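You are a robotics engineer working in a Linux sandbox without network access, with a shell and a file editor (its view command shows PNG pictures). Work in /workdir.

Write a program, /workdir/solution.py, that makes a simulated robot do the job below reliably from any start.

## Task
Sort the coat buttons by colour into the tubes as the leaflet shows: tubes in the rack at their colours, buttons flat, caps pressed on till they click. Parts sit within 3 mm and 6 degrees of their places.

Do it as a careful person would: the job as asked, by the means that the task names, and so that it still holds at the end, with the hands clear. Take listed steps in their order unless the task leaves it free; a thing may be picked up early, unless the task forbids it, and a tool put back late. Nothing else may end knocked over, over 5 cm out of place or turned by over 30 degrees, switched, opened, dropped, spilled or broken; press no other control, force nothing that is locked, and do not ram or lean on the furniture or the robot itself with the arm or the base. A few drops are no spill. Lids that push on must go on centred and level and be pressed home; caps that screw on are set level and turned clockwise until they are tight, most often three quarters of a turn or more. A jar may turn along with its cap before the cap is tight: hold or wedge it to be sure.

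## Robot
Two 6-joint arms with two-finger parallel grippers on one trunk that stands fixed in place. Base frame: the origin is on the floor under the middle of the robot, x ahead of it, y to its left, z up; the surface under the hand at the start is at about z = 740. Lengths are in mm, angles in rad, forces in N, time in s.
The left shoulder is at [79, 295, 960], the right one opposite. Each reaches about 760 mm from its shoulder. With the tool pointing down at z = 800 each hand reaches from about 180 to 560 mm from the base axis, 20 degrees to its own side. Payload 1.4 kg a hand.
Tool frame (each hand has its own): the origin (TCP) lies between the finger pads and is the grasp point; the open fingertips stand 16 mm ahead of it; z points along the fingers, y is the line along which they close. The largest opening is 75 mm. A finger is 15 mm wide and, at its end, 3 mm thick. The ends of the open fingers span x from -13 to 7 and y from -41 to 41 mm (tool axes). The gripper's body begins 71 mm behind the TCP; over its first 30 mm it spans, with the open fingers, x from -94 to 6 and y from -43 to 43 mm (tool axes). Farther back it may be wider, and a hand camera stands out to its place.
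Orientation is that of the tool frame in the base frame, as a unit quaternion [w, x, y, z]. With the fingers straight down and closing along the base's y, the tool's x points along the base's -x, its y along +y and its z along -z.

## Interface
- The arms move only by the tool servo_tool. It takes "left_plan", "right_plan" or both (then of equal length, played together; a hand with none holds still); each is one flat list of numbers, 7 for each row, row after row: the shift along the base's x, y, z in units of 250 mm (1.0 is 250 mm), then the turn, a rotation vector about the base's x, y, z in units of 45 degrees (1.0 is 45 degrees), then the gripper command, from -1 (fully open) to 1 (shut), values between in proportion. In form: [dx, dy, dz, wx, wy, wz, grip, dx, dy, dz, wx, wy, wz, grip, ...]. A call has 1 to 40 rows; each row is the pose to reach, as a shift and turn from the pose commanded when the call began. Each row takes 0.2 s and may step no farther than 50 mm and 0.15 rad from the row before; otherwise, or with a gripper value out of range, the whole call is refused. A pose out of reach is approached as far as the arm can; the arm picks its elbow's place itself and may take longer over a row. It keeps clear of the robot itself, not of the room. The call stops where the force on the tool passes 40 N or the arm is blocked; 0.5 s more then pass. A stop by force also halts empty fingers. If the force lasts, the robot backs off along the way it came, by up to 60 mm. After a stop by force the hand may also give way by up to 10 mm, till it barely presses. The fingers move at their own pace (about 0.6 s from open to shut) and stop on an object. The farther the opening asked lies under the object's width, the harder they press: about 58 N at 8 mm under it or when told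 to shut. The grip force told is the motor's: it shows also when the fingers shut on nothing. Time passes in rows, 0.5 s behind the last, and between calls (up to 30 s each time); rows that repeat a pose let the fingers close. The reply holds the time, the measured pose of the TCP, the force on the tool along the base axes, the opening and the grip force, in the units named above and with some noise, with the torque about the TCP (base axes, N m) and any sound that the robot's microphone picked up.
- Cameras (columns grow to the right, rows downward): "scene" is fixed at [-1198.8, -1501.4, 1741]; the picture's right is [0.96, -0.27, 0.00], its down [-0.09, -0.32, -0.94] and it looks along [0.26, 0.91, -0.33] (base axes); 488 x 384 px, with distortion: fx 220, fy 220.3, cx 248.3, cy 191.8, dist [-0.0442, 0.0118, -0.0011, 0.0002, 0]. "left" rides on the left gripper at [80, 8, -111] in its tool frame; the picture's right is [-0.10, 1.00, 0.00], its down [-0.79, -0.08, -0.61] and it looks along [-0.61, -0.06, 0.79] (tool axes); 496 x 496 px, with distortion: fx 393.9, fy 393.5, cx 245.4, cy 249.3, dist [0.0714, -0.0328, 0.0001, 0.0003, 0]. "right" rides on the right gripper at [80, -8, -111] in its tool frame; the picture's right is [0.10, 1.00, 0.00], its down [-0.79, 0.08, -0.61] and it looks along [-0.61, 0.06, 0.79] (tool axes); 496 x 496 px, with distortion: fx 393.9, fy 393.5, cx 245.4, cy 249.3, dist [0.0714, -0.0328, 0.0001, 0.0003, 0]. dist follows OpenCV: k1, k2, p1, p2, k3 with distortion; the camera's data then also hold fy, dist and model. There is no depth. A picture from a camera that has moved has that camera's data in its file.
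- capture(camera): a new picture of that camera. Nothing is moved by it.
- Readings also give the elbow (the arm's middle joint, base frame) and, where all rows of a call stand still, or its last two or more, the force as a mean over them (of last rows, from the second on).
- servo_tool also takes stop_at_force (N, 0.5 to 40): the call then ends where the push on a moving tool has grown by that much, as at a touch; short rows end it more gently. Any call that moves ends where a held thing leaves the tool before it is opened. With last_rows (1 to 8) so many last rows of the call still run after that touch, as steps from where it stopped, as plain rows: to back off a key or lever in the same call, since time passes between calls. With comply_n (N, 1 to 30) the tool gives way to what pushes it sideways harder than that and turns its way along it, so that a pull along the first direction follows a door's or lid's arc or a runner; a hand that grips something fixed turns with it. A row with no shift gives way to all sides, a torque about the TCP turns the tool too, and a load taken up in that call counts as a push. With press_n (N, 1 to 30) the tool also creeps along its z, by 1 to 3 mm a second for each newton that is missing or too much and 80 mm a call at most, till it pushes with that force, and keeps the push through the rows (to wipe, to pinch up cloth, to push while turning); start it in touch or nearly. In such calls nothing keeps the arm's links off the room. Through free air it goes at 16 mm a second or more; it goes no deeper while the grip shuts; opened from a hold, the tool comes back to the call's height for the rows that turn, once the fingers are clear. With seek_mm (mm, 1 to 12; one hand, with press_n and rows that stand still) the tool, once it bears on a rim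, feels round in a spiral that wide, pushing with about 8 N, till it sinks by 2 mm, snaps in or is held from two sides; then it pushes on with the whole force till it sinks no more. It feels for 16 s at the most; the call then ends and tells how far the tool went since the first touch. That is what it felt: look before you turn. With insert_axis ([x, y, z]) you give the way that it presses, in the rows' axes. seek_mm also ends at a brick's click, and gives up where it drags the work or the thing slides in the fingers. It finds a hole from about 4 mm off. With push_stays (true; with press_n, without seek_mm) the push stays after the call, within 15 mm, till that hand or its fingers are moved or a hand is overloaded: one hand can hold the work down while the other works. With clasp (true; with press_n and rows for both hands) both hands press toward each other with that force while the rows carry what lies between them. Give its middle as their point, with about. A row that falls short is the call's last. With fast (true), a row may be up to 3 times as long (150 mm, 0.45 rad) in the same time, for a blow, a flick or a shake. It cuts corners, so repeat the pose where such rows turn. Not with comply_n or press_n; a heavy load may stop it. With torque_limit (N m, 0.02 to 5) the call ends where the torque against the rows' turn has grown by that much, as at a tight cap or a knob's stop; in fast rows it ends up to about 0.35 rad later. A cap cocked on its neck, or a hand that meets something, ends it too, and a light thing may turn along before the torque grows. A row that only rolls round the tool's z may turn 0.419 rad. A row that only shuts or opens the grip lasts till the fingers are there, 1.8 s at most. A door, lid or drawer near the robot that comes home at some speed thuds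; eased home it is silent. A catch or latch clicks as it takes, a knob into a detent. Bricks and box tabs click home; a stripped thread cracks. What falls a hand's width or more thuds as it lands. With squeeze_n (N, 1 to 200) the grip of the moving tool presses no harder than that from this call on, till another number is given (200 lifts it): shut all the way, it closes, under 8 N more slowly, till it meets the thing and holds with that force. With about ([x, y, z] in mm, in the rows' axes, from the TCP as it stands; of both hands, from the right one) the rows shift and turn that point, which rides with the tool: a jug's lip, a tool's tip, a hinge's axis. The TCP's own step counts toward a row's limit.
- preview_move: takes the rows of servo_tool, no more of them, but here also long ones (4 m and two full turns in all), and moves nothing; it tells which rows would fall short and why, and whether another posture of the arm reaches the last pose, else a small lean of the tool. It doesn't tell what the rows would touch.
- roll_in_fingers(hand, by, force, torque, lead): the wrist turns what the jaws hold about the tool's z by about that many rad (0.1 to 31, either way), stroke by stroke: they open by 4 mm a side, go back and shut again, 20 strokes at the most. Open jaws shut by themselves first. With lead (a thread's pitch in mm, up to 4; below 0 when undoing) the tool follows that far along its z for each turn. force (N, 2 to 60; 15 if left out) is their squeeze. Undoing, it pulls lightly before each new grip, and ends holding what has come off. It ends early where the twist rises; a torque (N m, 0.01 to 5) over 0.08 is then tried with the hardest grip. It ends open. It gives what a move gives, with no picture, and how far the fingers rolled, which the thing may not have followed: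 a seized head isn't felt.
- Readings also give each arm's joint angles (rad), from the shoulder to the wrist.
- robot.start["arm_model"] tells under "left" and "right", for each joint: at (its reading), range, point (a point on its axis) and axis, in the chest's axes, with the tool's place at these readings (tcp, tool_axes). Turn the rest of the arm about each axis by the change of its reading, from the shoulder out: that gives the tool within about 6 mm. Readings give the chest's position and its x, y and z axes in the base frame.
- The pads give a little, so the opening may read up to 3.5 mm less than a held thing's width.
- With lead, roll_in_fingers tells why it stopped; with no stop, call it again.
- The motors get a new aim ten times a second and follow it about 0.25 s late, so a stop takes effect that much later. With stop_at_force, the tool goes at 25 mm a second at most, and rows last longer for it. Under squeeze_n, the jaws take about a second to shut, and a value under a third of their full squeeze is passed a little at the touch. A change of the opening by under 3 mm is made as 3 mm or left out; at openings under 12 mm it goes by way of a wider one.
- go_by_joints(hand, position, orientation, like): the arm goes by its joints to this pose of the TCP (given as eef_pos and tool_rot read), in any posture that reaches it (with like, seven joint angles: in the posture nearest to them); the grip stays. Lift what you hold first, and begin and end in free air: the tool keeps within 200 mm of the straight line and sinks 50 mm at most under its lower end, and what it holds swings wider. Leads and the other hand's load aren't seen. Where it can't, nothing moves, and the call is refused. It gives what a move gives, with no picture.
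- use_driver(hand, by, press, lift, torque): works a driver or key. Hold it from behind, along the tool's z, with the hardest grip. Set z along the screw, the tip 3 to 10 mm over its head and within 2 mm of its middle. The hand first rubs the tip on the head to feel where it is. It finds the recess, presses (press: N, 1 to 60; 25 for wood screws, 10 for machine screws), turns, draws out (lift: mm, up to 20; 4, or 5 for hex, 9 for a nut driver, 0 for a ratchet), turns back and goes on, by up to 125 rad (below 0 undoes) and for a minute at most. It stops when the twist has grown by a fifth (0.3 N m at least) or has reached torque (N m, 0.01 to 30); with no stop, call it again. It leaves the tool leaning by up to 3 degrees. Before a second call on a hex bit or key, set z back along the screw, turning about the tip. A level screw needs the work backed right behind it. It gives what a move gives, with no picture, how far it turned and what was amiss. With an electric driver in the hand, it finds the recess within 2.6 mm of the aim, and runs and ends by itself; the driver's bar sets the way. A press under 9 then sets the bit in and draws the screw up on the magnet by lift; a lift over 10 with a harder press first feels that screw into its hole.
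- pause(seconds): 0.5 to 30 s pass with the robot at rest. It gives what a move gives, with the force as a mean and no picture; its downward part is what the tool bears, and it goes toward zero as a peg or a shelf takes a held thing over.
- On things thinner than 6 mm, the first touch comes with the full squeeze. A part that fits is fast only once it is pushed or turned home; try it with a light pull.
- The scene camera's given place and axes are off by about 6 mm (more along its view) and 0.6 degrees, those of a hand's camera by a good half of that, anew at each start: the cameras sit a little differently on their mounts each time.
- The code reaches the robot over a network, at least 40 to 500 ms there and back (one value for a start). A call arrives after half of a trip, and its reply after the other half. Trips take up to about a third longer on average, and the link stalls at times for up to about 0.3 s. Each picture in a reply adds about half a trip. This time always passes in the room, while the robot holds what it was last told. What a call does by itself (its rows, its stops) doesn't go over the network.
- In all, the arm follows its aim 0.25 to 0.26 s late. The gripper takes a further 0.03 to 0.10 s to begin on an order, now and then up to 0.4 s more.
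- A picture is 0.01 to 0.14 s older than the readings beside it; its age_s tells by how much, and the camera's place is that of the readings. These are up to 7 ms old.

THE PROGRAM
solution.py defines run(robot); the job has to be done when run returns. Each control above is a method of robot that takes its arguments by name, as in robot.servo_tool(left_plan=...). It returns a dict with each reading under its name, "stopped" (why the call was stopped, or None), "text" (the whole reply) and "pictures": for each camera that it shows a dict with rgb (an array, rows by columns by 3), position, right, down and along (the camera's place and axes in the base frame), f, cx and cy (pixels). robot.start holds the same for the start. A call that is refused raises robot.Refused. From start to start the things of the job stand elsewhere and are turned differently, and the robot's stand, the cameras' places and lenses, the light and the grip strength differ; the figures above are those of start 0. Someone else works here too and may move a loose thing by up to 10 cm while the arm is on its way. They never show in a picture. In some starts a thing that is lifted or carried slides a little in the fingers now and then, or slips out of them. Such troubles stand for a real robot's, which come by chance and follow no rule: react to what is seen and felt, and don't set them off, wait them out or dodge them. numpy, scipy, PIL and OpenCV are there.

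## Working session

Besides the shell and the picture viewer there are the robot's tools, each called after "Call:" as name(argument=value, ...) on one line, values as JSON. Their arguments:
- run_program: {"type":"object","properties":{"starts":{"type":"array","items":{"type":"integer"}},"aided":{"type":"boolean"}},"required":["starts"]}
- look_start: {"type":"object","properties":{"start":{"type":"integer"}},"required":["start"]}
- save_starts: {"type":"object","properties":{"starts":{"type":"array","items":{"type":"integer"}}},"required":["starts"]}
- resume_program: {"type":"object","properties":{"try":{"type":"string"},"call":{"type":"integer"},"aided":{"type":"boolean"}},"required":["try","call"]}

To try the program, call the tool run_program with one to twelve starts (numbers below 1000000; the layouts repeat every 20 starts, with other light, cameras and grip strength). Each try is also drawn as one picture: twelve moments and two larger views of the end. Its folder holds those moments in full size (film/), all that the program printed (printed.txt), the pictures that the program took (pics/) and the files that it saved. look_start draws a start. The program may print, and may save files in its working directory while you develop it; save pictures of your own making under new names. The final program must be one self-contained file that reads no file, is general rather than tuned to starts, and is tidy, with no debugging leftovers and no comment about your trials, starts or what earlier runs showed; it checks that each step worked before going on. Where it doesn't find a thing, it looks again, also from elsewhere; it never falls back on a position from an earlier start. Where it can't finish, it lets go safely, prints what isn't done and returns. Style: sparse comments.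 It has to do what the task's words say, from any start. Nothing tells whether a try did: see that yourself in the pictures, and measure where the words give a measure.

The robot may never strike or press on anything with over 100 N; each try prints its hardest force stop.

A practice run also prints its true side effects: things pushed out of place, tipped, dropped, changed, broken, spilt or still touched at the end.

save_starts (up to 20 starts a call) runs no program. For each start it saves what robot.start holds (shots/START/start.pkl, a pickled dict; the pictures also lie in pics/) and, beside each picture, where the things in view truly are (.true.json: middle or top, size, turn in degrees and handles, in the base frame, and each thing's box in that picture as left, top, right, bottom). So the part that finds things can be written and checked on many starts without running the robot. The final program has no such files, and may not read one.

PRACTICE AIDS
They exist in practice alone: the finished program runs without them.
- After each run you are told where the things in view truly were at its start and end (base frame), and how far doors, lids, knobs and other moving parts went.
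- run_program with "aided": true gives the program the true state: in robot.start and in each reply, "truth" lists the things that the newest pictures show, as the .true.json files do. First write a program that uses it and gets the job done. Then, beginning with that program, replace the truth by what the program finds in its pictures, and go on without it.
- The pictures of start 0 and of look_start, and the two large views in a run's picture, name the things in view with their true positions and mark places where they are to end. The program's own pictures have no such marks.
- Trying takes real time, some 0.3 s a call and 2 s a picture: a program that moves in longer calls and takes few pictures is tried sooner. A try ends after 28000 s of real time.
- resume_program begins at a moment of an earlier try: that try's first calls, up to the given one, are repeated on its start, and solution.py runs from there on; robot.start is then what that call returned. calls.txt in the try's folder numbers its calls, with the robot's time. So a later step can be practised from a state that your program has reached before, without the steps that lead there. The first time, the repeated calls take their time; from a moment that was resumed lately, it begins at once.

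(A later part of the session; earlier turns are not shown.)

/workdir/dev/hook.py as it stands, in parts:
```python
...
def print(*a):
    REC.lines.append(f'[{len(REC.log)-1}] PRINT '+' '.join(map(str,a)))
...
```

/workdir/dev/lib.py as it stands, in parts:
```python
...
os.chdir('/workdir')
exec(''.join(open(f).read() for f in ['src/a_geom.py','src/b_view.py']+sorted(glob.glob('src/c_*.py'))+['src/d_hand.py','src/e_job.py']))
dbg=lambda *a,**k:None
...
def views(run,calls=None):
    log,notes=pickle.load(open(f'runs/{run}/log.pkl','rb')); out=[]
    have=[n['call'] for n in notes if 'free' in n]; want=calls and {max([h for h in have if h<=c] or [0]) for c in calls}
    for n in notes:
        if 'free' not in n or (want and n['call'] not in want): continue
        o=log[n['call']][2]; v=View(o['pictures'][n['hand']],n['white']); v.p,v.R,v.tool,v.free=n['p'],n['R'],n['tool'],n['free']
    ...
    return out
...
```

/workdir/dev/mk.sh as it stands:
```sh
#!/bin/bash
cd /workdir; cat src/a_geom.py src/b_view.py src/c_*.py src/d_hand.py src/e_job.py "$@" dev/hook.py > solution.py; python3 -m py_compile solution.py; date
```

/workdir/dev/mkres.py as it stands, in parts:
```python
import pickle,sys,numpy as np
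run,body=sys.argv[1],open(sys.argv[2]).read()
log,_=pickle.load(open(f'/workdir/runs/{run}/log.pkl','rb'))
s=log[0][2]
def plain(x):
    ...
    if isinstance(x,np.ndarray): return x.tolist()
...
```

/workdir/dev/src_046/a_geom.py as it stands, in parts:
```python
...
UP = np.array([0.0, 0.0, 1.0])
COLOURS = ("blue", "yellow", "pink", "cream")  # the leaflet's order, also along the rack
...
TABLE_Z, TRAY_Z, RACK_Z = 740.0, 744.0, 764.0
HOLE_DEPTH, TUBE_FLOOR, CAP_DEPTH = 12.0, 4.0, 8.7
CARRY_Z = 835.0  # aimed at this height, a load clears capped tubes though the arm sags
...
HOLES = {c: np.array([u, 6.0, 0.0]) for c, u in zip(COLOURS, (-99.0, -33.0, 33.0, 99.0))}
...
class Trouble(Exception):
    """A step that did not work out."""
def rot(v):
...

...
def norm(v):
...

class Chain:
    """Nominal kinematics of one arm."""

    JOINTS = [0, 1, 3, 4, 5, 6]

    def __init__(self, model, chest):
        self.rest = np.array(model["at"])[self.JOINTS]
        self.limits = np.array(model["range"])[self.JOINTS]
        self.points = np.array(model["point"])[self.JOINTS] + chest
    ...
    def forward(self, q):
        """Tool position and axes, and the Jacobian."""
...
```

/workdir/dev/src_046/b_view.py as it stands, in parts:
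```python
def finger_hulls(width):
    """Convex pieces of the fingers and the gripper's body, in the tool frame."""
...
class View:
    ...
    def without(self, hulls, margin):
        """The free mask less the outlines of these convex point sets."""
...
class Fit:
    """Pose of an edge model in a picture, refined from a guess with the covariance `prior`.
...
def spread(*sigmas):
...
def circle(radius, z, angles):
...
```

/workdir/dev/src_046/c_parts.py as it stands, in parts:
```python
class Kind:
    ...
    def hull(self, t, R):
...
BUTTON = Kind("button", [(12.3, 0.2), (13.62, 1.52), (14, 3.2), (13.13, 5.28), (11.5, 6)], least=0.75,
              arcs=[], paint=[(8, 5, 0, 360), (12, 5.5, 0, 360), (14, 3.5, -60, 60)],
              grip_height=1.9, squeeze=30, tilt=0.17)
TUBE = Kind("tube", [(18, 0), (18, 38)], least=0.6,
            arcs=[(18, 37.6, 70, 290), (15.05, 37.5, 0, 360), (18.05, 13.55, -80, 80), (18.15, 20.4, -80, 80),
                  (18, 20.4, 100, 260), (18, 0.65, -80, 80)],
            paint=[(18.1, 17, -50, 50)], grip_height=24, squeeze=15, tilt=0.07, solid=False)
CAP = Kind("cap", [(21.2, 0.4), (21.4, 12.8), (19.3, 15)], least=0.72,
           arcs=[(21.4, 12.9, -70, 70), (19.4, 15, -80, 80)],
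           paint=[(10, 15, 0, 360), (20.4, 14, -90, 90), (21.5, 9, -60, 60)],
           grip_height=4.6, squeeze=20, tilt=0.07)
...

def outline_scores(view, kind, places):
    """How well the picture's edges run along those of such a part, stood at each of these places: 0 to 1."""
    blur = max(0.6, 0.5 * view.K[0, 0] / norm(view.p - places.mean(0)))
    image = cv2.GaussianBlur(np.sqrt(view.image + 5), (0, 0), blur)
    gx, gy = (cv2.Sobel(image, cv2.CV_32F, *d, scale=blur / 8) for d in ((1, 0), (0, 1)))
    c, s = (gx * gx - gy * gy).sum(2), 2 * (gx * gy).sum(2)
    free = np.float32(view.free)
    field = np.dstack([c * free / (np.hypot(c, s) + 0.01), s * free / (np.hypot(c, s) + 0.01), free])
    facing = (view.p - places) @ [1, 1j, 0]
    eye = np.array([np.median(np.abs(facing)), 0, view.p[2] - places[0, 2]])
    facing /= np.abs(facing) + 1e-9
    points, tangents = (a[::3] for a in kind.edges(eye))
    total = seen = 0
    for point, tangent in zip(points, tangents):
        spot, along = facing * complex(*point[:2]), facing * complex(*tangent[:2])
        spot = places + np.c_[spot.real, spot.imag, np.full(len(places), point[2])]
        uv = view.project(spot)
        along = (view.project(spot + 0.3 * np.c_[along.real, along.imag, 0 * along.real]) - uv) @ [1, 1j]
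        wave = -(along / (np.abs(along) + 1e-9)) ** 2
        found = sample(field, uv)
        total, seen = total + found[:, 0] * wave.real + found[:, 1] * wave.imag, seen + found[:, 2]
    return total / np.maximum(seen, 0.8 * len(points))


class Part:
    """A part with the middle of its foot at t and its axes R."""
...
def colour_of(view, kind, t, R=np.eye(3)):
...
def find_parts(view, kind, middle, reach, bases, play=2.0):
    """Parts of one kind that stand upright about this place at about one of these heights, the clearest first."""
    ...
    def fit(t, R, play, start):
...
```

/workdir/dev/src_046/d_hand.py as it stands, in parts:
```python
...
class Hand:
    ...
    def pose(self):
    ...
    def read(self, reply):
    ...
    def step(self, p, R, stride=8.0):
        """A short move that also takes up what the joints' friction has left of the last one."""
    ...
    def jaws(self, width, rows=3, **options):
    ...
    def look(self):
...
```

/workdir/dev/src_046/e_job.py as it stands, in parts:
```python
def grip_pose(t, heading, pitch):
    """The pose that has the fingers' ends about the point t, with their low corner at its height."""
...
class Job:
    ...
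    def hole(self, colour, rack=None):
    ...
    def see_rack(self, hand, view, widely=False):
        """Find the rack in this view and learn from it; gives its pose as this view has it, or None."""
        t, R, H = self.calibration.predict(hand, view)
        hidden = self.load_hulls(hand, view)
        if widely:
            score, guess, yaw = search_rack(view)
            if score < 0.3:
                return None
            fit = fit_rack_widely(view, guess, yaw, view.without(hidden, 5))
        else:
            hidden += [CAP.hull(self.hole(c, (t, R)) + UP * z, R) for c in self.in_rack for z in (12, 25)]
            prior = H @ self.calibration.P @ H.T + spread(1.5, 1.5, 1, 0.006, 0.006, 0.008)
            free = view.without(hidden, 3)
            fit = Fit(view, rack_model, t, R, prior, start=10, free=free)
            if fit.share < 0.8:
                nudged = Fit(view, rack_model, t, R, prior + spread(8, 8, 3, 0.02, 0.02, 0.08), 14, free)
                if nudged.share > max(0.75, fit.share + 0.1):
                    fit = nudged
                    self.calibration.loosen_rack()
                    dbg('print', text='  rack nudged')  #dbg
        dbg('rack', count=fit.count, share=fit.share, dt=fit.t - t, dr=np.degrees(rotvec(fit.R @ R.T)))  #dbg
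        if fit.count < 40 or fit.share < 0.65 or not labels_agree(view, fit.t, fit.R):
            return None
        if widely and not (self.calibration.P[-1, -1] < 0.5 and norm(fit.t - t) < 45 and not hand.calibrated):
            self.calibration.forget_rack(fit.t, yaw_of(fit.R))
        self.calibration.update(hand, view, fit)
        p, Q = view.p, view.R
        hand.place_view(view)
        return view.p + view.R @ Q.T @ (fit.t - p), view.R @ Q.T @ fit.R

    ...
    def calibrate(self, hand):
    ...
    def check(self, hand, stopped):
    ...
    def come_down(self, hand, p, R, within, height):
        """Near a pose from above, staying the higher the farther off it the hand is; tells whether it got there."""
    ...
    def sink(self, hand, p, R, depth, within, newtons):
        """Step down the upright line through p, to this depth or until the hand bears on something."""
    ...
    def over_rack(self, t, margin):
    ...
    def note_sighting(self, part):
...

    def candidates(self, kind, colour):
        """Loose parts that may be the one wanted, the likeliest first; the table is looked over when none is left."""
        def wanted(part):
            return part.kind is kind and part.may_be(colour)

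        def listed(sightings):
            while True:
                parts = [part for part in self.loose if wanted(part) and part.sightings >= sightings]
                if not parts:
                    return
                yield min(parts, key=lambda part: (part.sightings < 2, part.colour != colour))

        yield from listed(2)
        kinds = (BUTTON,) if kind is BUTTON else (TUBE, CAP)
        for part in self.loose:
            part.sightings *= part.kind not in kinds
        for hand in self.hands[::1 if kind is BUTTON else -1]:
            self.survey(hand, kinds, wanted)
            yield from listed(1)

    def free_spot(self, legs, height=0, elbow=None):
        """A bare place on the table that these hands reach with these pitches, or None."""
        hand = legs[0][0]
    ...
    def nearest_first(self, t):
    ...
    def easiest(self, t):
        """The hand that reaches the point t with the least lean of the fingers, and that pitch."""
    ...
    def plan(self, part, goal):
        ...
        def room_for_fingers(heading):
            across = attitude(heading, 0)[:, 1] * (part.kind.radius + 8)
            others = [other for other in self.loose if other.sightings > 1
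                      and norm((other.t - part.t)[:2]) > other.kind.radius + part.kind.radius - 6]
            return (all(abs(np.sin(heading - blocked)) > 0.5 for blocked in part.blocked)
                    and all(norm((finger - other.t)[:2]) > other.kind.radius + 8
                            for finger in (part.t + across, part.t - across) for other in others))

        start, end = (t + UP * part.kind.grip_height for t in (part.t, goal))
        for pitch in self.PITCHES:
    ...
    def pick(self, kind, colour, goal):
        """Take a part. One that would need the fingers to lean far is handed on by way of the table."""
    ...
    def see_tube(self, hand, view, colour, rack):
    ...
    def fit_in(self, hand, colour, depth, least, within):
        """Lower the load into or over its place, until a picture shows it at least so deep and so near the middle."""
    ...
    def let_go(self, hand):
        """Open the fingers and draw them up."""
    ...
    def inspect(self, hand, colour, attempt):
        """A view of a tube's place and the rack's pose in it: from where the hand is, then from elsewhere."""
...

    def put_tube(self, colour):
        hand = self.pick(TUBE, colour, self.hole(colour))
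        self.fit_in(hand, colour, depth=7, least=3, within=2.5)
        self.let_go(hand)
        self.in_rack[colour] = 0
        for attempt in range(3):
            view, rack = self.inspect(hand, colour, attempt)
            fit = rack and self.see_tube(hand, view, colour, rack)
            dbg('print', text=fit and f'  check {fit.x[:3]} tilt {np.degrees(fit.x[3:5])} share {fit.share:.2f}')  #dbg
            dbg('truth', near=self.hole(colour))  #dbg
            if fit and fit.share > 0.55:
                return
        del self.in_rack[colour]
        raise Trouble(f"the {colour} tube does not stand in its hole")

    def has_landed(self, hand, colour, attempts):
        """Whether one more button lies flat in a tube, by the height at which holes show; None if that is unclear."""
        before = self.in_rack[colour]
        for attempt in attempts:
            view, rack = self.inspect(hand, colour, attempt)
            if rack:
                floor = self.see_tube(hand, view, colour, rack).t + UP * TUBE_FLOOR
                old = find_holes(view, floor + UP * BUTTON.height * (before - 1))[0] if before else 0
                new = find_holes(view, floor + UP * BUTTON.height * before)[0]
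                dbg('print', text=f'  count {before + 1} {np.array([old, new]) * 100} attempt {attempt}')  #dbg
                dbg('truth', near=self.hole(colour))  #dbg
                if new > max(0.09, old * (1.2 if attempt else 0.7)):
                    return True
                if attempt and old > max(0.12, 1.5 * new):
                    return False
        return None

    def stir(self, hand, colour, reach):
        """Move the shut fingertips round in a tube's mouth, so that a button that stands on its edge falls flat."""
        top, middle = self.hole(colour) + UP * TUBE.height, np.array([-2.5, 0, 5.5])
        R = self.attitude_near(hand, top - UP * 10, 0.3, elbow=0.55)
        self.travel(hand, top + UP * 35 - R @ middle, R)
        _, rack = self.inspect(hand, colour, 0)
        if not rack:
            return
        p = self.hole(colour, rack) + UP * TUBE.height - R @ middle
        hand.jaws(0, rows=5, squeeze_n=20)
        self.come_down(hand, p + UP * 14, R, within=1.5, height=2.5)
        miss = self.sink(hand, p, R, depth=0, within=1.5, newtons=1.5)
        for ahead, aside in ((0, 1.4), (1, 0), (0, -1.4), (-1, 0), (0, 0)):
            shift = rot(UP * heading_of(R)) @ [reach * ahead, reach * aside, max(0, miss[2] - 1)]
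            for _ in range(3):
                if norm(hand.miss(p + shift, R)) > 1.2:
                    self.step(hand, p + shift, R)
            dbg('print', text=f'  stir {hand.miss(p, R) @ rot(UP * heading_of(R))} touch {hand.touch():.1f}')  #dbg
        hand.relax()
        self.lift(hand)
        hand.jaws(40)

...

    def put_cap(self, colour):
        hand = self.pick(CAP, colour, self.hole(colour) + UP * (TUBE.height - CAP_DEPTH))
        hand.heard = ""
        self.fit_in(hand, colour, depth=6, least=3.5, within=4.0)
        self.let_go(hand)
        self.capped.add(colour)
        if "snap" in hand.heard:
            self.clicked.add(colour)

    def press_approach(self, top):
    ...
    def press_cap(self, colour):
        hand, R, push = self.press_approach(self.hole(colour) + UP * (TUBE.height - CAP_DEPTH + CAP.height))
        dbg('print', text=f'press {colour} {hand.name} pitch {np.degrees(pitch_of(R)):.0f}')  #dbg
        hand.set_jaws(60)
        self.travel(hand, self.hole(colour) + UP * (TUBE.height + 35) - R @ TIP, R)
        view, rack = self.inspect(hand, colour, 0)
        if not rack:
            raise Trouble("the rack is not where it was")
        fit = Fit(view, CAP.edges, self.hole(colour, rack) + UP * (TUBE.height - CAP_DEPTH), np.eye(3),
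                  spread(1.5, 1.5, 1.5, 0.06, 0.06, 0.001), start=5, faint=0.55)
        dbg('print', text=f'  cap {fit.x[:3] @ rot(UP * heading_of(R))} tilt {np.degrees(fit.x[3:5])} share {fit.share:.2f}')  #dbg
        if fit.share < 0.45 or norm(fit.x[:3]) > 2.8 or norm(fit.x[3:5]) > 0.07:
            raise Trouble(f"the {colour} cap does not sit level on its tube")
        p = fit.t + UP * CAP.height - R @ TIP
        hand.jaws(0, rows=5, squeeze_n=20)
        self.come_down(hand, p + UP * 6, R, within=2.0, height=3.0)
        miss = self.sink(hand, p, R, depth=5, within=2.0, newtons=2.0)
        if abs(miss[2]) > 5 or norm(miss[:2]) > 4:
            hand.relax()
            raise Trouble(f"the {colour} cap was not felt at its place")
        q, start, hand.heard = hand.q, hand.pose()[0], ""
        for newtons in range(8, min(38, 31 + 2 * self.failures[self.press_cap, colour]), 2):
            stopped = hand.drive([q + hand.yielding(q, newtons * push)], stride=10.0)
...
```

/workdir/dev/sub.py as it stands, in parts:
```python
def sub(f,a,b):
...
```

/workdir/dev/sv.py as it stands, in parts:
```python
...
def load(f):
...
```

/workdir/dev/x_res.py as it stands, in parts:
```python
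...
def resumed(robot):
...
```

View /workdir/dev/m0.png

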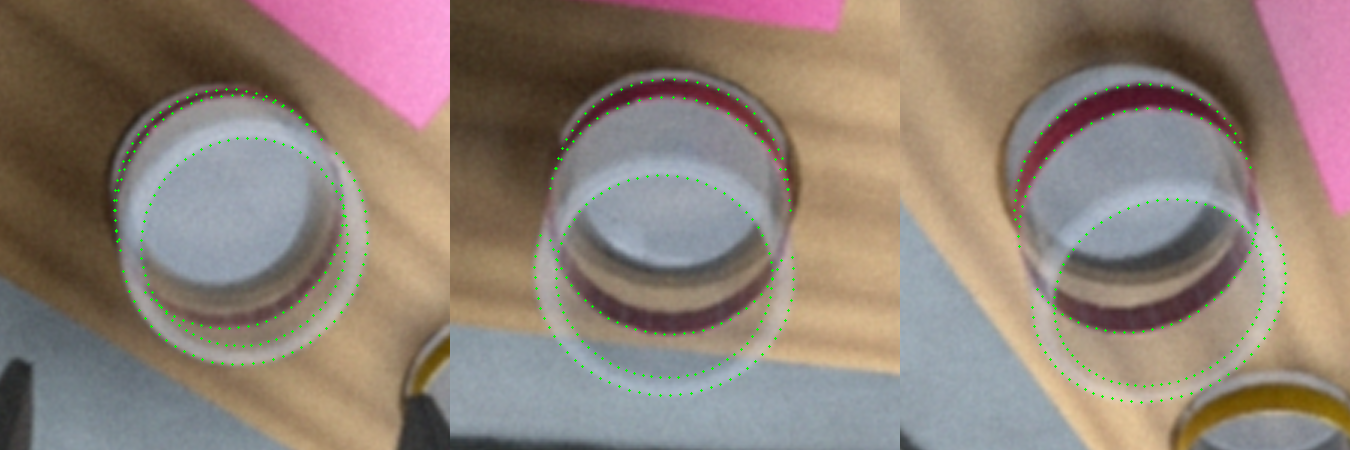

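```bash
cd /workdir && sed -n 306,316p src/e_job.py && cat > /tmp/ed.py <<'E'
import sys; sys.path.insert(0,'/workdir/dev')
from sub import sub
sub('c_parts.py','''def outline_scores(''','''def fit_cocked(view, model, t):
    """The best fit of a round part that belongs upright at t, but may have come to rest there leaning."""
    axes = circle(1, 0, np.arange(8) * np.pi / 4)[0]
    return max((Fit(view, model, t + UP * TUBE.radius * lean, rot(lean * axis), spread(2, 2, 3, 0.08, 0.08, 0.001), 5)
                for lean in (0.12, 0.26, 0.4) for axis in axes), key=lambda fit: fit.count)


def outline_scores(''')
E
python3 /tmp/ed.py
cat > dev/t81.py <<'E'
exec(open('/workdir/dev/lib.py').read())
import re
for run in sys.argv[1:]:
    L=open(f'runs/{run}/dbg.txt').read().split('\n')
    cs=[int(re.match(r'\[(\d+)',l)[1]) for l in L if '  check' in l][:4]
    caps=[(int(re.match(r'\[(\d+)',l)[1])) for l in L if re.search(r'\]   cap \[',l)][:4]
    vs=views(run,cs+caps); out=[]
    for v in vs:
        t,R=v.n['rack']; iscap=v.call>cs[-1]+5
        hidden=[CAP.hull(t+R@HOLES[c]-UP*12+UP*z,R) for c in COLOURS for z in (12,25)]
        f=Fit(v,rack_model,t,R,spread(2,2,2,.01,.01,.01),10,v.without(hidden,3))
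        c=min(COLOURS,key=lambda c:norm((f.t+f.R@HOLES[c]-v.tool[0])[:2])); hole=f.t+f.R@HOLES[c]-UP*12
        if iscap:
            seat=hole+UP*(38-8.7); g=Fit(v,CAP.edges,seat,np.eye(3),spread(1.5,1.5,1.5,.06,.06,.001),5,faint=.55); g8=Fit(v,CAP.edges,seat,np.eye(3),spread(1.5,1.5,1.5,.06,.06,.001),5); w=fit_cocked(v,CAP.edges,seat)
            out.append(f'C{c[0]} {g.share:.2f}/{g8.share:.2f}/{w.share:.2f} {np.degrees(np.arccos(w.R[2,2])):.0f}')
        else:
            g=Fit(v,seated_tube_edges,hole,f.R,spread(0.7,0.7,0.4,0.015,0.015,0.001),2.5); w=fit_cocked(v,seated_tube_edges,hole)
            out.append(f'T{c[0]} {g.share:.2f}/{w.share:.2f} {np.degrees(np.arccos(w.R[2,2])):.0f} {colour_of(v,TUBE,g.t,g.R)}')
    print(run[4:],' | '.join(out),flush=True)
E
python3 dev/t81.py $(ls runs | grep -E '^(043|042|034)_')
```

```text
    def approaches(self, hand, t, pitch, elbow=None, below=8.0, swings=SWINGS):
        """Headings in which the fingers can come down to the point t, each with its postures high and low."""
        elbow = elbow or 1.05 - 0.7 * max(pitch, 0)
        for swing in swings:
            heading = hand.bearing(t) + swing
            p, R = grip_pose(t, heading, pitch)
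            low = hand.posture(p - UP * below, R, elbow + 0.3 * min(1.5, abs(swing)))
            high = None if low is None else hand.posture(p + UP * (CARRY_Z + 10 - t[2]), R, elbow - 0.25)
            if high is not None and self.camera_clears(hand, p, R, t):
                yield heading, high, low

start40 Tb 0.97/0.97 0 blue | Ty 0.95/0.95 0 yellow | Tp 0.98/0.98 0 pink | Tc 0.92/0.93 0 cream | Cb 0.84/0.79/0.80 1 | Cy 0.75/0.71/0.75 0 | Cp 0.92/0.89/0.89 0 | Cc 0.85/0.75/0.75 0
start41 Tb 0.97/0.96 1 blue | Ty 0.94/0.94 1 yellow | Tp 0.97/0.97 1 pink | Tc 0.70/0.72 1 yellow | Cb 0.70/0.67/0.69 2 | Cy 0.75/0.72/0.77 1 | Cp 0.67/0.61/0.63 1 | Cc 0.69/0.68/0.73 1Traceback (most recent call last):
  File "/workdir/dev/t81.py", line 9, in <module>
    t,R=v.n['rack']; iscap=v.call>cs[-1]+5
                                  ~~^^^^
IndexError: list index out of range
```

```bash
cd /workdir && sed -i 's/^    vs=views(run,cs+caps); out=\[\]/    if not cs: continue\n    vs=views(run,cs+caps); out=[]/' dev/t81.py && python3 dev/t81.py $(ls runs | grep -E '^(043|042|034)_' | tail -n +3)
```

```text
start46 Tb 0.77/0.79 1 blue | Ty 0.92/0.94 0 yellow | Tp 0.75/0.75 1 pink | Tc 0.92/0.92 0 cream | Cb 0.89/0.89/0.89 1 | Cy 0.91/0.88/0.89 0 | Cp 0.88/0.85/0.85 0 | Cc 0.84/0.77/0.78 1
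start50 Tb 0.94/0.94 0 blue | Ty 0.91/0.92 0 yellow | Tp 0.76/0.78 0 pink | Tc 0.80/0.83 0 cream | Cb 0.83/0.78/0.79 1 | Cy 0.79/0.75/0.75 1 | Cp 0.87/0.81/0.81 0 | Cc 0.81/0.71/0.71 0
start53 Tb 0.96/0.97 0 blue | Ty 0.94/0.96 0 yellow | Tp 0.96/0.95 0 pink | Tc 0.74/0.73 1 cream | Cb 0.85/0.79/0.79 1 | Cy 0.87/0.79/0.81 1 | Cp 0.82/0.75/0.77 0 | Cc 0.92/0.88/0.89 1
start57 Tb 0.97/0.97 0 blue | Ty 0.93/0.93 0 yellow | Tp 0.94/0.94 0 pink | Tc 0.85/0.84 0 yellow | Cb 0.91/0.89/0.89 0 | Cy 0.81/0.78/0.78 1 | Cp 0.75/0.67/0.67 1 | Cc 0.86/0.81/0.81 0
start58 Tb 0.98/0.99 0 blue | Ty 0.96/0.96 0 yellow | Tp 0.98/0.98 0 pink | Tc 0.82/0.86 1 cream | Cb 0.92/0.90/0.91 0 | Cy 0.79/0.73/0.79 1 | Cp 0.84/0.75/0.78 0 | Cc 0.85/0.70/0.72 1
start100 Tb 0.97/0.97 0 blue | Ty 0.97/0.97 1 yellow | Tp 0.97/0.97 0 pink | Tc 0.93/0.93 0 cream | Cb 0.81/0.77/0.77 1 | Cy 0.77/0.71/0.73 0 | Cp 0.90/0.87/0.87 0 | Cc 0.83/0.76/0.77 1
start122 Tb 0.89/0.90 1 blue | Ty 0.94/0.95 0 yellow | Tp 0.92/0.93 0 pink | Tc 0.93/0.94 0 yellow | Cb 0.94/0.89/0.93 1 | Cy 0.74/0.71/0.75 1 | Cp 0.85/0.81/0.80 0 | Cc 0.88/0.83/0.85 1
start124 Tb 0.99/0.99 0 blue | Ty 0.98/0.99 0 yellow | Tp 0.90/0.90 0 pink | Tc 0.89/0.89 0 yellow | Cb 0.89/0.81/0.82 1 | Cy 0.85/0.82/0.81 1 | Cp 0.83/0.82/0.83 0
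start163 Tb 0.98/0.98 0 blue | Ty 0.91/0.92 0 yellow | Tp 0.92/0.93 0 pink | Tc 0.83/0.85 1 yellow | Cb 0.91/0.87/0.90 1 | Cy 0.91/0.85/0.85 1 | Cp 0.81/0.78/0.80 1 | Cc 0.80/0.73/0.73 0
start166 Tb 0.72/0.74 1 blue | Ty 0.90/0.90 0 yellow | Tp 0.71/0.71 0 pink | Tc 0.82/0.81 0 cream | Cb 0.92/0.93/0.93 2 | Cy 0.79/0.77/0.78 1 | Cp 0.86/0.83/0.81 0 | Cc 0.76/0.65/0.67 1
start167 Tb 0.86/0.88 1 blue | Ty 0.92/0.92 1 yellow | Tp 0.96/0.95 1 pink | Tc 0.81/0.82 0 yellow | Cb 0.81/0.81/0.81 1 | Cy 0.89/0.86/0.87 1 | Cp 0.86/0.81/0.81 1
start42 Tb 0.83/0.84 0 blue | Ty 0.93/0.94 0 yellow | Tp 0.83/0.83 0 pink | Tc 0.93/0.94 0 yellow | Cb 0.92/0.88/0.92 1 | Cy 0.75/0.70/0.79 1 | Cp 0.81/0.75/0.76 0 | Cc 0.84/0.77/0.79 1
start57 Tb 0.97/0.97 0 blue | Ty 0.92/0.92 0 yellow | Tp 0.94/0.94 0 pink | Tc 0.82/0.83 0 yellow | Cb 0.93/0.89/0.89 0 | Cy 0.85/0.83/0.83 0 | Cp 0.82/0.70/0.74 1 | Cc 0.73/0.67/0.70 0
start100 Tb 0.97/0.97 1 blue | Ty 0.98/0.98 1 yellow | Tp 0.98/0.98 0 pink | Tc 0.94/0.94 0 cream | Cb 0.87/0.80/0.80 1 | Cy 0.76/0.71/0.71 1 | Cp 0.90/0.88/0.89 0 | Cc 0.83/0.75/0.76 1
start124 Tb 0.98/0.98 1 blue | Ty 0.98/0.98 0 yellow | Tp 0.91/0.91 0 pink | Tc 0.86/0.88 0 yellow | Cb 0.83/0.79/0.79 1 | Cy 0.84/0.80/0.81 1 | Cp 0.85/0.81/0.81 0 | Cc 0.84/0.76/0.81 0
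start126 Tb 0.89/0.90 1 blue | Ty 0.93/0.94 0 yellow | Tp 0.86/0.88 0 pink | Tc 0.90/0.90 0 cream | Cb 0.92/0.92/0.93 1 | Cy 0.87/0.85/0.87 1 | Cc 0.81/0.71/0.76 1 | Cp 0.87/0.82/0.81 0
start152 Tb 0.94/0.95 0 blue | Ty 0.88/0.88 0 yellow | Tp 0.94/0.94 1 pink | Tc 0.68/0.65 1 cream | Cb 0.94/0.89/0.91 0 | Cy 0.91/0.85/0.85 1 | Cp 0.75/0.69/0.71 1 | Cc 0.77/0.69/0.69 0
start158 Tb 0.98/0.98 0 blue | Ty 0.96/0.96 0 yellow | Tp 0.97/0.98 0 pink | Tc 0.86/0.83 1 cream | Cb 0.92/0.91/0.91 0 | Cy 0.75/0.70/0.72 0 | Cp 0.81/0.77/0.75 1 | Cc 0.75/0.63/0.65 1
start167 Tb 0.88/0.89 1 blue | Ty 0.87/0.85 1 yellow | Tp 0.95/0.96 1 pink | Tc 0.83/0.84 0 yellow | Cb 0.85/0.82/0.84 1 | Cy 0.83/0.83/0.83 1 | Cp 0.78/0.73/0.76 1 | Cc 0.75/0.75/0.73 1
start61 Tb 0.98/0.97 1 blue | Ty 0.92/0.92 1 yellow | Tp 0.98/0.98 1 pink | Tc 0.77/0.77 0 yellow | Cb 0.83/0.79/0.84 2 | Cy 0.80/0.78/0.80 1 | Cp 0.73/0.69/0.67 1 | Cc 0.81/0.75/0.75 1
start69 Tb 0.96/0.96 0 blue | Ty 0.91/0.90 0 yellow | Tp 0.88/0.89 0 pink | Tc 0.76/0.77 0 cream | Cb 0.86/0.85/0.83 1 | Cy 0.88/0.83/0.84 0 | Cp 0.84/0.79/0.80 1 | Cc 0.75/0.66/0.68 0
```

```bash
cd /workdir && cat > /tmp/ed.py <<'E'
import sys; sys.path.insert(0,'/workdir/dev')
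from sub import sub
sub('a_geom.py','''class Chain:''','''def lean_of(R):
    return np.arccos(min(1, R[2, 2]))


class Chain:''')
sub('e_job.py','''        hand = self.pick(TUBE, colour, self.hole(colour))
        self.fit_in(hand, colour, depth=7, least=3, within=2.5)
        self.let_go(hand)
        self.in_rack[colour] = 0
        for attempt in range(3):
            view, rack = self.inspect(hand, colour, attempt)
            fit = rack and self.see_tube(hand, view, colour, rack)
            dbg('print', text=fit and f'  check {fit.x[:3]} tilt {np.degrees(fit.x[3:5])} share {fit.share:.2f}')  #dbg
            dbg('truth', near=self.hole(colour))  #dbg
            if fit and fit.share > 0.55:
                return
        del self.in_rack[colour]
        raise Trouble(f"the {colour} tube does not stand in its hole")
''','''        if not (self.failures[self.put_tube, colour] and self.is_seated(colour)):  # a lost tube may have fallen in
            hand = self.pick(TUBE, colour, self.hole(colour))
            self.fit_in(hand, colour, depth=8, least=5, within=2.0)
            self.let_go(hand)
            if not self.is_seated(colour, hand):
                raise Trouble(f"the {colour} tube does not stand in its hole")
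        self.in_rack[colour] = 0
''')
sub('e_job.py','''    def put_tube(self, colour):''','''    def see_cocked(self, colour, model, height, hand=None):
        """Clear fits of a part at this height over a hole: from a hand that is there, then from elsewhere."""
        attempts = range(0 if hand else 1, 3)
        hand = hand or self.nearest_first(self.hole(colour))[0]
        for attempt in attempts:
            view, rack = self.inspect(hand, colour, attempt)
            fit = rack and fit_cocked(view, model, self.hole(colour, rack) + UP * height)
            dbg('print', text=fit and f'  check {fit.t - self.hole(colour, rack) - UP * height} lean {np.degrees(lean_of(fit.R)):.0f} share {fit.share:.2f}')  #dbg
            dbg('truth', near=self.hole(colour))  #dbg
            if fit and fit.share > 0.55:
                return fit
        return None

    def is_seated(self, colour, hand=None):
        """Whether a tube stands upright in this hole; one that leans there is nudged first."""
        for reach in (5.0, 5.5, 6.5, None):
            fit = self.see_cocked(colour, seated_tube_edges, 0, hand)
            if not fit or lean_of(fit.R) < 0.06 or not reach:
                return fit and lean_of(fit.R) < 0.06
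            self.stir(self.easiest(self.hole(colour))[0], colour, reach)
            hand = None

    def put_tube(self, colour):''')
sub('e_job.py','''        """Move the shut fingertips round in a tube's mouth, so that a button that stands on its edge falls flat."""''',
'''        """Move the shut fingertips round in a tube's mouth: that rights the tube, and lays a button on edge flat."""''')
sub('e_job.py','''        _, rack = self.inspect(hand, colour, 0)
        if not rack:
            return
        p = self.hole(colour, rack) + UP * TUBE.height - R @ middle
        hand.jaws(0, rows=5, squeeze_n=20)
        self.come_down(hand, p + UP * 14, R, within=1.5, height=2.5)
        miss = self.sink(hand, p, R, depth=0, within=1.5, newtons=1.5)
''','''        view, rack = self.inspect(hand, colour, 0)
        if not rack:
            return
        p = self.hole(colour, rack) + UP * TUBE.height - R @ middle
        tube = fit_cocked(view, seated_tube_edges, self.hole(colour, rack))
        entry = tube.t + tube.R[:, 2] * TUBE.height - R @ middle if tube.share > 0.55 else p
        hand.jaws(0, rows=5, squeeze_n=20)
        self.come_down(hand, entry + UP * 14, R, within=1.5, height=2.5)
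        miss = self.sink(hand, entry, R, depth=0, within=1.5, newtons=1.5)
''')
E
python3 /tmp/ed.py; grep -n "see_rack\|def inspect" src/e_job.py
```

```text
39:    def see_rack(self, hand, view, widely=False):
99:            if view and self.see_rack(hand, view, widely=True):
110:            if view and not self.see_rack(hand, view):
518:        rack = self.see_rack(hand, view)
665:    def inspect(self, hand, colour, attempt):
671:        rack = view and self.see_rack(hand, view)
```

```bash
cd /workdir && cat > /tmp/ed.py <<'E'
import sys,re; sys.path.insert(0,'/workdir/dev')
from sub import sub
sub('a_geom.py','''def lean_of(R):
    return np.arccos(min(1, R[2, 2]))


''','')
sub('c_parts.py','''    """The best fit of a round part that belongs upright at t, but may have come to rest there leaning."""
    axes = circle(1, 0, np.arange(8) * np.pi / 4)[0]
    return max((Fit(view, model, t + UP * TUBE.radius * lean, rot(lean * axis), spread(2, 2, 3, 0.08, 0.08, 0.001), 5)
                for lean in (0.12, 0.26, 0.4) for axis in axes), key=lambda fit: fit.count)
''','''    """The fit of a round part that belongs upright at t but may lean there, and whether it sits well; or Nones."""
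    axes, prior = circle(1, 0, np.arange(8) * np.pi / 4)[0], spread(2, 2, 3, 0.08, 0.08, 0.001)
    fit = max((Fit(view, model, t + UP * TUBE.radius * lean, rot(lean * axis), prior, start=5)
               for lean in (0.12, 0.26, 0.4) for axis in axes), key=lambda fit: fit.count)
    dbg('print', text=f'  check {fit.t - t} lean {np.degrees(np.arccos(fit.R[2, 2])):.0f} share {fit.share:.2f}')  #dbg
    dbg('truth', near=t)  #dbg
    return (fit, norm(fit.t - t) < 2.8 and fit.R[2, 2] > np.cos(0.07)) if fit.share > 0.55 else (None, None)
''')
s=open('/workdir/src/e_job.py').read()
a,b=s.index('    def see_cocked('),s.index('    def has_landed(')
s=s[:a]+'''    def see_in_place(self, hand, colour, model, height, attempts):
        """The fit of a part at this height over a hole's floor, and whether it sits well; or Nones."""
        for attempt in attempts:
            view, rack = self.inspect(hand, colour, attempt)
            found = rack and fit_cocked(view, model, self.hole(colour, rack) + UP * height)
            if found and found[0]:
                return found
        return None, None

    def is_seated(self, hand, colour, attempts):
        """Whether a tube stands upright in this hole; one that leans there is nudged first."""
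        tube, upright = self.see_in_place(hand, colour, seated_tube_edges, 0, attempts)
        for reach in (5.0, 5.5, 6.5):
            if tube and not upright:
                self.stir(hand, colour, reach)
                tube, upright = self.see_in_place(hand, colour, seated_tube_edges, 0, range(3))
        return upright

    def put_tube(self, colour):
        again = (self.put_tube, colour) in self.failures  # a tube that was lost may have fallen into its hole
        if not (again and self.is_seated(self.easiest(self.hole(colour))[0], colour, (1, 2))):
            hand = self.pick(TUBE, colour, self.hole(colour))
            self.fit_in(hand, colour, depth=8, least=5, within=2.0)
            self.let_go(hand)
            if not self.is_seated(hand, colour, range(3)):
                raise Trouble(f"the {colour} tube does not stand in its hole")
        self.in_rack[colour] = 0

'''+s[b:]
open('/workdir/src/e_job.py','w').write(s)
sub('e_job.py','''        tube = fit_cocked(view, seated_tube_edges, self.hole(colour, rack))
        entry = tube.t + tube.R[:, 2] * TUBE.height - R @ middle if tube.share > 0.55 else p
''','''        tube, upright = fit_cocked(view, seated_tube_edges, self.hole(colour, rack))
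        entry = tube.t + tube.R[:, 2] * TUBE.height - R @ middle if tube and not upright else p
''')
sub('e_job.py','def see_rack(self, hand, view, widely=False):','def see_rack(self, hand, view, widely=False, covered=()):')
sub('e_job.py','''            hidden += [CAP.hull(self.hole(c, (t, R)) + UP * z, R) for c in self.in_rack for z in (12, 25)]''',
'''            hidden += [CAP.hull(self.hole(c, (t, R)) + UP * z, R) for c in (*self.in_rack, *covered) for z in (12, 25)]''')
sub('e_job.py','rack = view and self.see_rack(hand, view)','rack = view and self.see_rack(hand, view, covered=[colour])')
sub('e_job.py','''        hand = self.pick(CAP, colour, self.hole(colour) + UP * (TUBE.height - CAP_DEPTH))
        hand.heard = ""
        self.fit_in(hand, colour, depth=6, least=3.5, within=4.0)
        self.let_go(hand)
        self.capped.add(colour)
        if "snap" in hand.heard:
            self.clicked.add(colour)
''','''        again = (self.put_cap, colour) in self.failures
        if not (again and self.is_capped(self.easiest(self.hole(colour))[0], colour)):
            hand = self.pick(CAP, colour, self.hole(colour) + UP * CAP_SEAT)
            hand.heard = ""
            self.fit_in(hand, colour, depth=6, least=3.5, within=4.0)
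            self.let_go(hand)
            if "snap" in hand.heard:
                self.clicked.add(colour)
        self.capped.add(colour)
''')
sub('e_job.py','''    def put_cap(self, colour):''','''    def is_capped(self, hand, colour):
        """Whether a cap sits level on this tube; one that is cocked there is noted as a loose one."""
        cap, level = self.see_in_place(hand, colour, CAP.edges, CAP_SEAT, (1, 2))
        if cap and not level:
            self.loose.insert(0, Part(CAP, colour, cap.t, cap.R))
            self.loose[0].sightings = 2
        return level

    def put_cap(self, colour):''')
sub('e_job.py','UP * (TUBE.height - CAP_DEPTH + CAP.height))','UP * (CAP_SEAT + CAP.height))')
sub('e_job.py','''        fit = Fit(view, CAP.edges, self.hole(colour, rack) + UP * (TUBE.height - CAP_DEPTH), np.eye(3),''','''        fit = Fit(view, CAP.edges, self.hole(colour, rack) + UP * CAP_SEAT, np.eye(3),''')
sub('e_job.py','''            raise Trouble(f"the {colour} cap does not sit level on its tube")''','''            self.capped.remove(colour)
            raise Trouble(f"the {colour} cap does not sit level on its tube")''')
sub('a_geom.py','HOLE_DEPTH, TUBE_FLOOR, CAP_DEPTH = 12.0, 4.0, 8.7','HOLE_DEPTH, TUBE_FLOOR, CAP_SEAT = 12.0, 4.0, 29.3')
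# strays on the rack
sub('e_job.py','''    def candidates(self, kind, colour):''','''    def survey_rack(self, kind):
        """Look for parts that have fallen on to the rack, or into an empty hole."""
        bases = [RACK_Z, RACK_Z - HOLE_DEPTH] if kind is TUBE else [RACK_Z]
        for colour in COLOURS:
            for attempt in (1, 2):
                view, rack = self.inspect(self.easiest(self.hole(colour))[0], colour, attempt)
                for part in find_parts(view, kind, self.hole(colour), 58, bases) if rack else []:
                    apart = all(norm((part.t - self.hole(c))[:2]) > kind.radius + 15 for c in self.in_rack)
                    dbg('print', text=f'  stray {part} {part.t} {apart}')  #dbg
                    if apart and self.over_rack(part.t, 0):
                        self.note_sighting(part)

    def candidates(self, kind, colour):''')
sub('e_job.py','''            yield from listed(1)
''','''            yield from listed(1)
        self.survey_rack(kind)
        yield from listed(1)
''')
sub('e_job.py','''    def approaches(self, hand, t, pitch,''','''    def fingers_clear(self, p, R, width):
        """Whether the fingers, open so wide, stay off the tubes in the rack."""
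        shares = np.linspace(0, 1, 8)[:, None, None, None]
        points = np.vstack([(hull + shares * (hull[:, None] - hull)).reshape(-1, 3) for hull in finger_hulls(width)])
        points = points @ R.T + p
        low = points[points[:, 2] < RACK_Z + 34]
        return all((np.hypot(*(low - self.hole(c))[:, :2].T) > CAP.radius - 1).all() for c in self.in_rack)

    def approaches(self, hand, t, pitch,''')
sub('e_job.py','''                            for finger in (part.t + across, part.t - across) for other in others))
''','''                            for finger in (part.t + across, part.t - across) for other in others)
                    and self.fingers_clear(*grip_pose(start, heading, pitch), 2 * part.kind.radius + 12))
''')
E
python3 /tmp/ed.py; grep -n CAP_DEPTH src/*.py; cat > dev/b_seat.py <<'E'
def run(robot):
    job=resumed(robot)
    hand=job.hands[1]
    job.in_rack={'blue':0,'yellow':0}
    job.calibrate(hand)
    print('seated',job.is_seated(hand,'pink',(1,2)))
E
ls shots | tr '\n' ' ' | head -c 600
```

```text
0 1 10 100 101 102 103 104 105 106 107 108 109 11 110 111 112 113 114 115 116 117 118 119 12 120 121 122 123 124 125 126 127 128 129 13 130 131 132 133 134 135 136 137 138 139 14 140 141 142 143 144 145 146 147 148 149 15 150 151 152 153 154 155 156 157 158 159 16 160 161 162 163 164 165 166 167 168 169 17 170 171 172 173 174 175 176 177 178 18 19 2 3 4 42 5 6 7 8 9 
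```

Call:
save_starts(starts=[514,519])

```text
shots/514: start.pkl, pics/000_scene.true.json, pics/000_right.true.json, pics/000_left.true.json
shots/519: start.pkl, pics/000_scene.true.json, pics/000_right.true.json, pics/000_left.true.json
```

```bash
cd /workdir && python3 - <<'E'
s=open('dev/mkres.py').read()
s=s.replace("""log,_=pickle.load(open(f'/workdir/runs/{run}/log.pkl','rb'))
s=log[0][2]""","""s=pickle.load(open(f'/workdir/shots/{run}/start.pkl','rb')) if run.isdigit() else pickle.load(open(f'/workdir/runs/{run}/log.pkl','rb'))[0][0][2]""")
open('dev/mkres.py','w').write(s)
E
python3 dev/mkres.py 519 dev/b_seat.py && dev/mk.sh dev/x_res.py
```

```text
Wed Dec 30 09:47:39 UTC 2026
```

Call:
resume_program(try="047_start519", call=181, aided=true)

```text
start 519: the program ran to its end; ended at 270 s after 72 calls; force stops 0; side effects: none; picture: runs/049_start519/film.png
truly, at the start (base frame, mm): tube rack middle [459.0, -75.0, 752.0], turned -95.0 degrees; blue-banded tube middle [447.0, -343.0, 763.0], turned -106.0 degrees; coat button middle [356.0, 250.0, 747.0], turned -36.0 degrees; coat button middle [443.0, 196.0, 747.0], turned -87.0 degrees; coat button middle [298.0, 141.0, 747.0], turned -88.0 degrees; yellow-banded tube middle [308.0, -302.0, 763.0], turned -106.0 degrees; coat button middle [476.0, 253.0, 747.0], turned -45.0 degrees; coat button middle [327.0, 194.0, 747.0], turned -49.0 degrees; coat button middle [417.0, 138.0, 747.0], turned -8.0 degrees; pink-banded tube middle [516.0, -363.0, 763.0], turned -106.0 degrees; coat button middle [302.0, 252.0, 747.0], turned -34.0 degrees; coat button middle [384.0, 196.0, 747.0], turned -45.0 degrees; coat button middle [470.0, 139.0, 747.0], turned -46.0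 degrees; cream-banded tube middle [377.0, -322.0, 763.0], turned -106.0 degrees; coat button middle [418.0, 252.0, 747.0], turned -69.0 degrees; coat button middle [357.0, 137.0, 747.0], turned -90.0 degrees
truly, at the end (base frame, mm): tube rack middle [459.0, -75.0, 752.0], turned -95.0 degrees; blue-banded tube middle [473.0, 24.0, 771.0], turned -60.0 degrees; coat button middle [356.0, 250.0, 747.0], turned -36.0 degrees; coat button middle [443.0, 196.0, 747.0], turned -87.0 degrees; coat button middle [298.0, 141.0, 747.0], turned -88.0 degrees; yellow-banded tube middle [467.0, -43.0, 771.0], turned -72.0 degrees; coat button middle [476.0, 253.0, 747.0], turned -45.0 degrees; coat button middle [327.0, 194.0, 747.0], turned -49.0 degrees; coat button middle [417.0, 138.0, 747.0], turned -8.0 degrees; pink-banded tube middle [462.0, -109.0, 771.0], turned -72.0 degrees; coat button middle [302.0, 252.0, 747.0], turned -34.0 degrees; coat button middle [384.0, 196.0, 747.0], turned -45.0 degrees; coat button middle [470.0, 139.0, 747.0], turned -46.0 degrees; cream-banded tube middle [377.0, -322.0, 763.0], turned -106.0 degrees; coat button middle [418.0, 252.0, 747.0], turned -69.0 degrees; coat button middle [357.0, 137.0, 747.0], turned -90.0 degrees
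```

```bash
cd /workdir && tail -22 runs/049_start519/dbg.txt | cut -c1-200; ls runs | tail -3
```

```text
[20] mount [ 1.9 -1.5 -3.6] miss 0.01 n [5, 6]
[24]   rack n 419 share 0.83 dt [457.0 -66.1  -0.2] dr [  1.3   1.7 -95.3]
[26]   rack n 305 share 0.87 dt [1.6 0.3 2.3] dr [ 0.3 -0.1 -0.0]
[37]   check [ 1.5 -0.1  4.5] lean 14 share 0.92
[37]   TRUTH tube 459 -109 775 t14
[41]   check [ 1.6 -0.1  4.3] lean 14 share 0.91
[41]   TRUTH tube 459 -109 775 t14
[54]     sink 12.6 11.9 9.4 8.8 6.6 5.3 2.8 0.9 -0.2 | xy [0.1 0.6] worst [0.7 0.7] N 2.0
[57]   stir [1.0 7.4 0.3] touch -0.6
[59]   stir [ 5.1 -0.2  0.2] touch -0.8
[62]   stir [-1.9 -8.2 -1.2] touch -5.5
[64]   stir [-4.6 -0.6  0.6] touch -2.5
[67]   stir [1.4 0.3 0.0] touch -0.9
[72]   check [-0.5 -0.5 -0.0] lean 0 share 0.98
[72]   TRUTH tube 462 -109 771 t0
[72] PRINT seated True
047_start518
047_start519
049_start519
```

```bash
cd /workdir && cat > dev/x_drop.py <<'E'

BUTTON_COUNT=dict(blue=1,yellow=1,pink=1,cream=1)
_aim=Job.aim; _state={}
def _aim2(self,hand,colour):
    mouth=_aim(self,hand,colour)
    if 'rng' not in _state: _state['rng']=np.random.default_rng(int(abs(self.robot.start['pictures']['left']['position'][0])*10))
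    rng=_state['rng']; kind=hand.held.kind; key=(kind.name,colour); n=_state.get(key,0)
    if mouth is None or n>=TIMES[kind.name]: return mouth
    if _state.get('held') is not hand.held:
        _state['held']=hand.held; _state['wait']=rng.integers(2) if kind is not BUTTON else 1
    if _state['wait']>0: _state['wait']-=1; return mouth
    _state[key]=n+1
    p,R=hand.forward(hand.q_goal)[:2]; Q=self.calibration.rack()[1]
    if kind is BUTTON:
        off=Q@[[rng.uniform(-30,30),-rng.uniform(30,36),0],[rng.choice([-33,33]),rng.uniform(-25,25),0],[rng.normal()*8,rng.normal()*8,10]][rng.integers(3)]
    else: off=np.r_[rng.normal(size=2)*SIG[kind.name],0]
    for _ in range(2): self.step(hand,p+off,R)
    rel=(hand.pose()[0]+hand.pose()[1]@hand.held.t-mouth)@Q
    hand.jaws(2*kind.radius+8); hand.jaws(0,rows=5)
    hand.look(); t0=self.calibration.rack()[0]
    near=[t for t in REC.truth if norm((np.array(t['centre'])-mouth)[:2])<110 and kind.name in t['name'] and 'rack' not in t['name']]
    dbg('print',text=f'DROP {hand.held} from {rel} -> '+'; '.join(f"{(np.array(t['centre'])-mouth)@Q} t{t['tilt']}" for t in sorted(near,key=lambda t:norm((np.array(t['centre'])-mouth)[:2]))[:3]))
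    self.check(hand,None)
    return mouth
Job.aim=_aim2
TIMES=dict(tube=1,button=1,cap=1); SIG=dict(tube=2.5,cap=2.5)
E
dev/mk.sh dev/x_drop.py
```

```text
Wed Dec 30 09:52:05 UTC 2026
```

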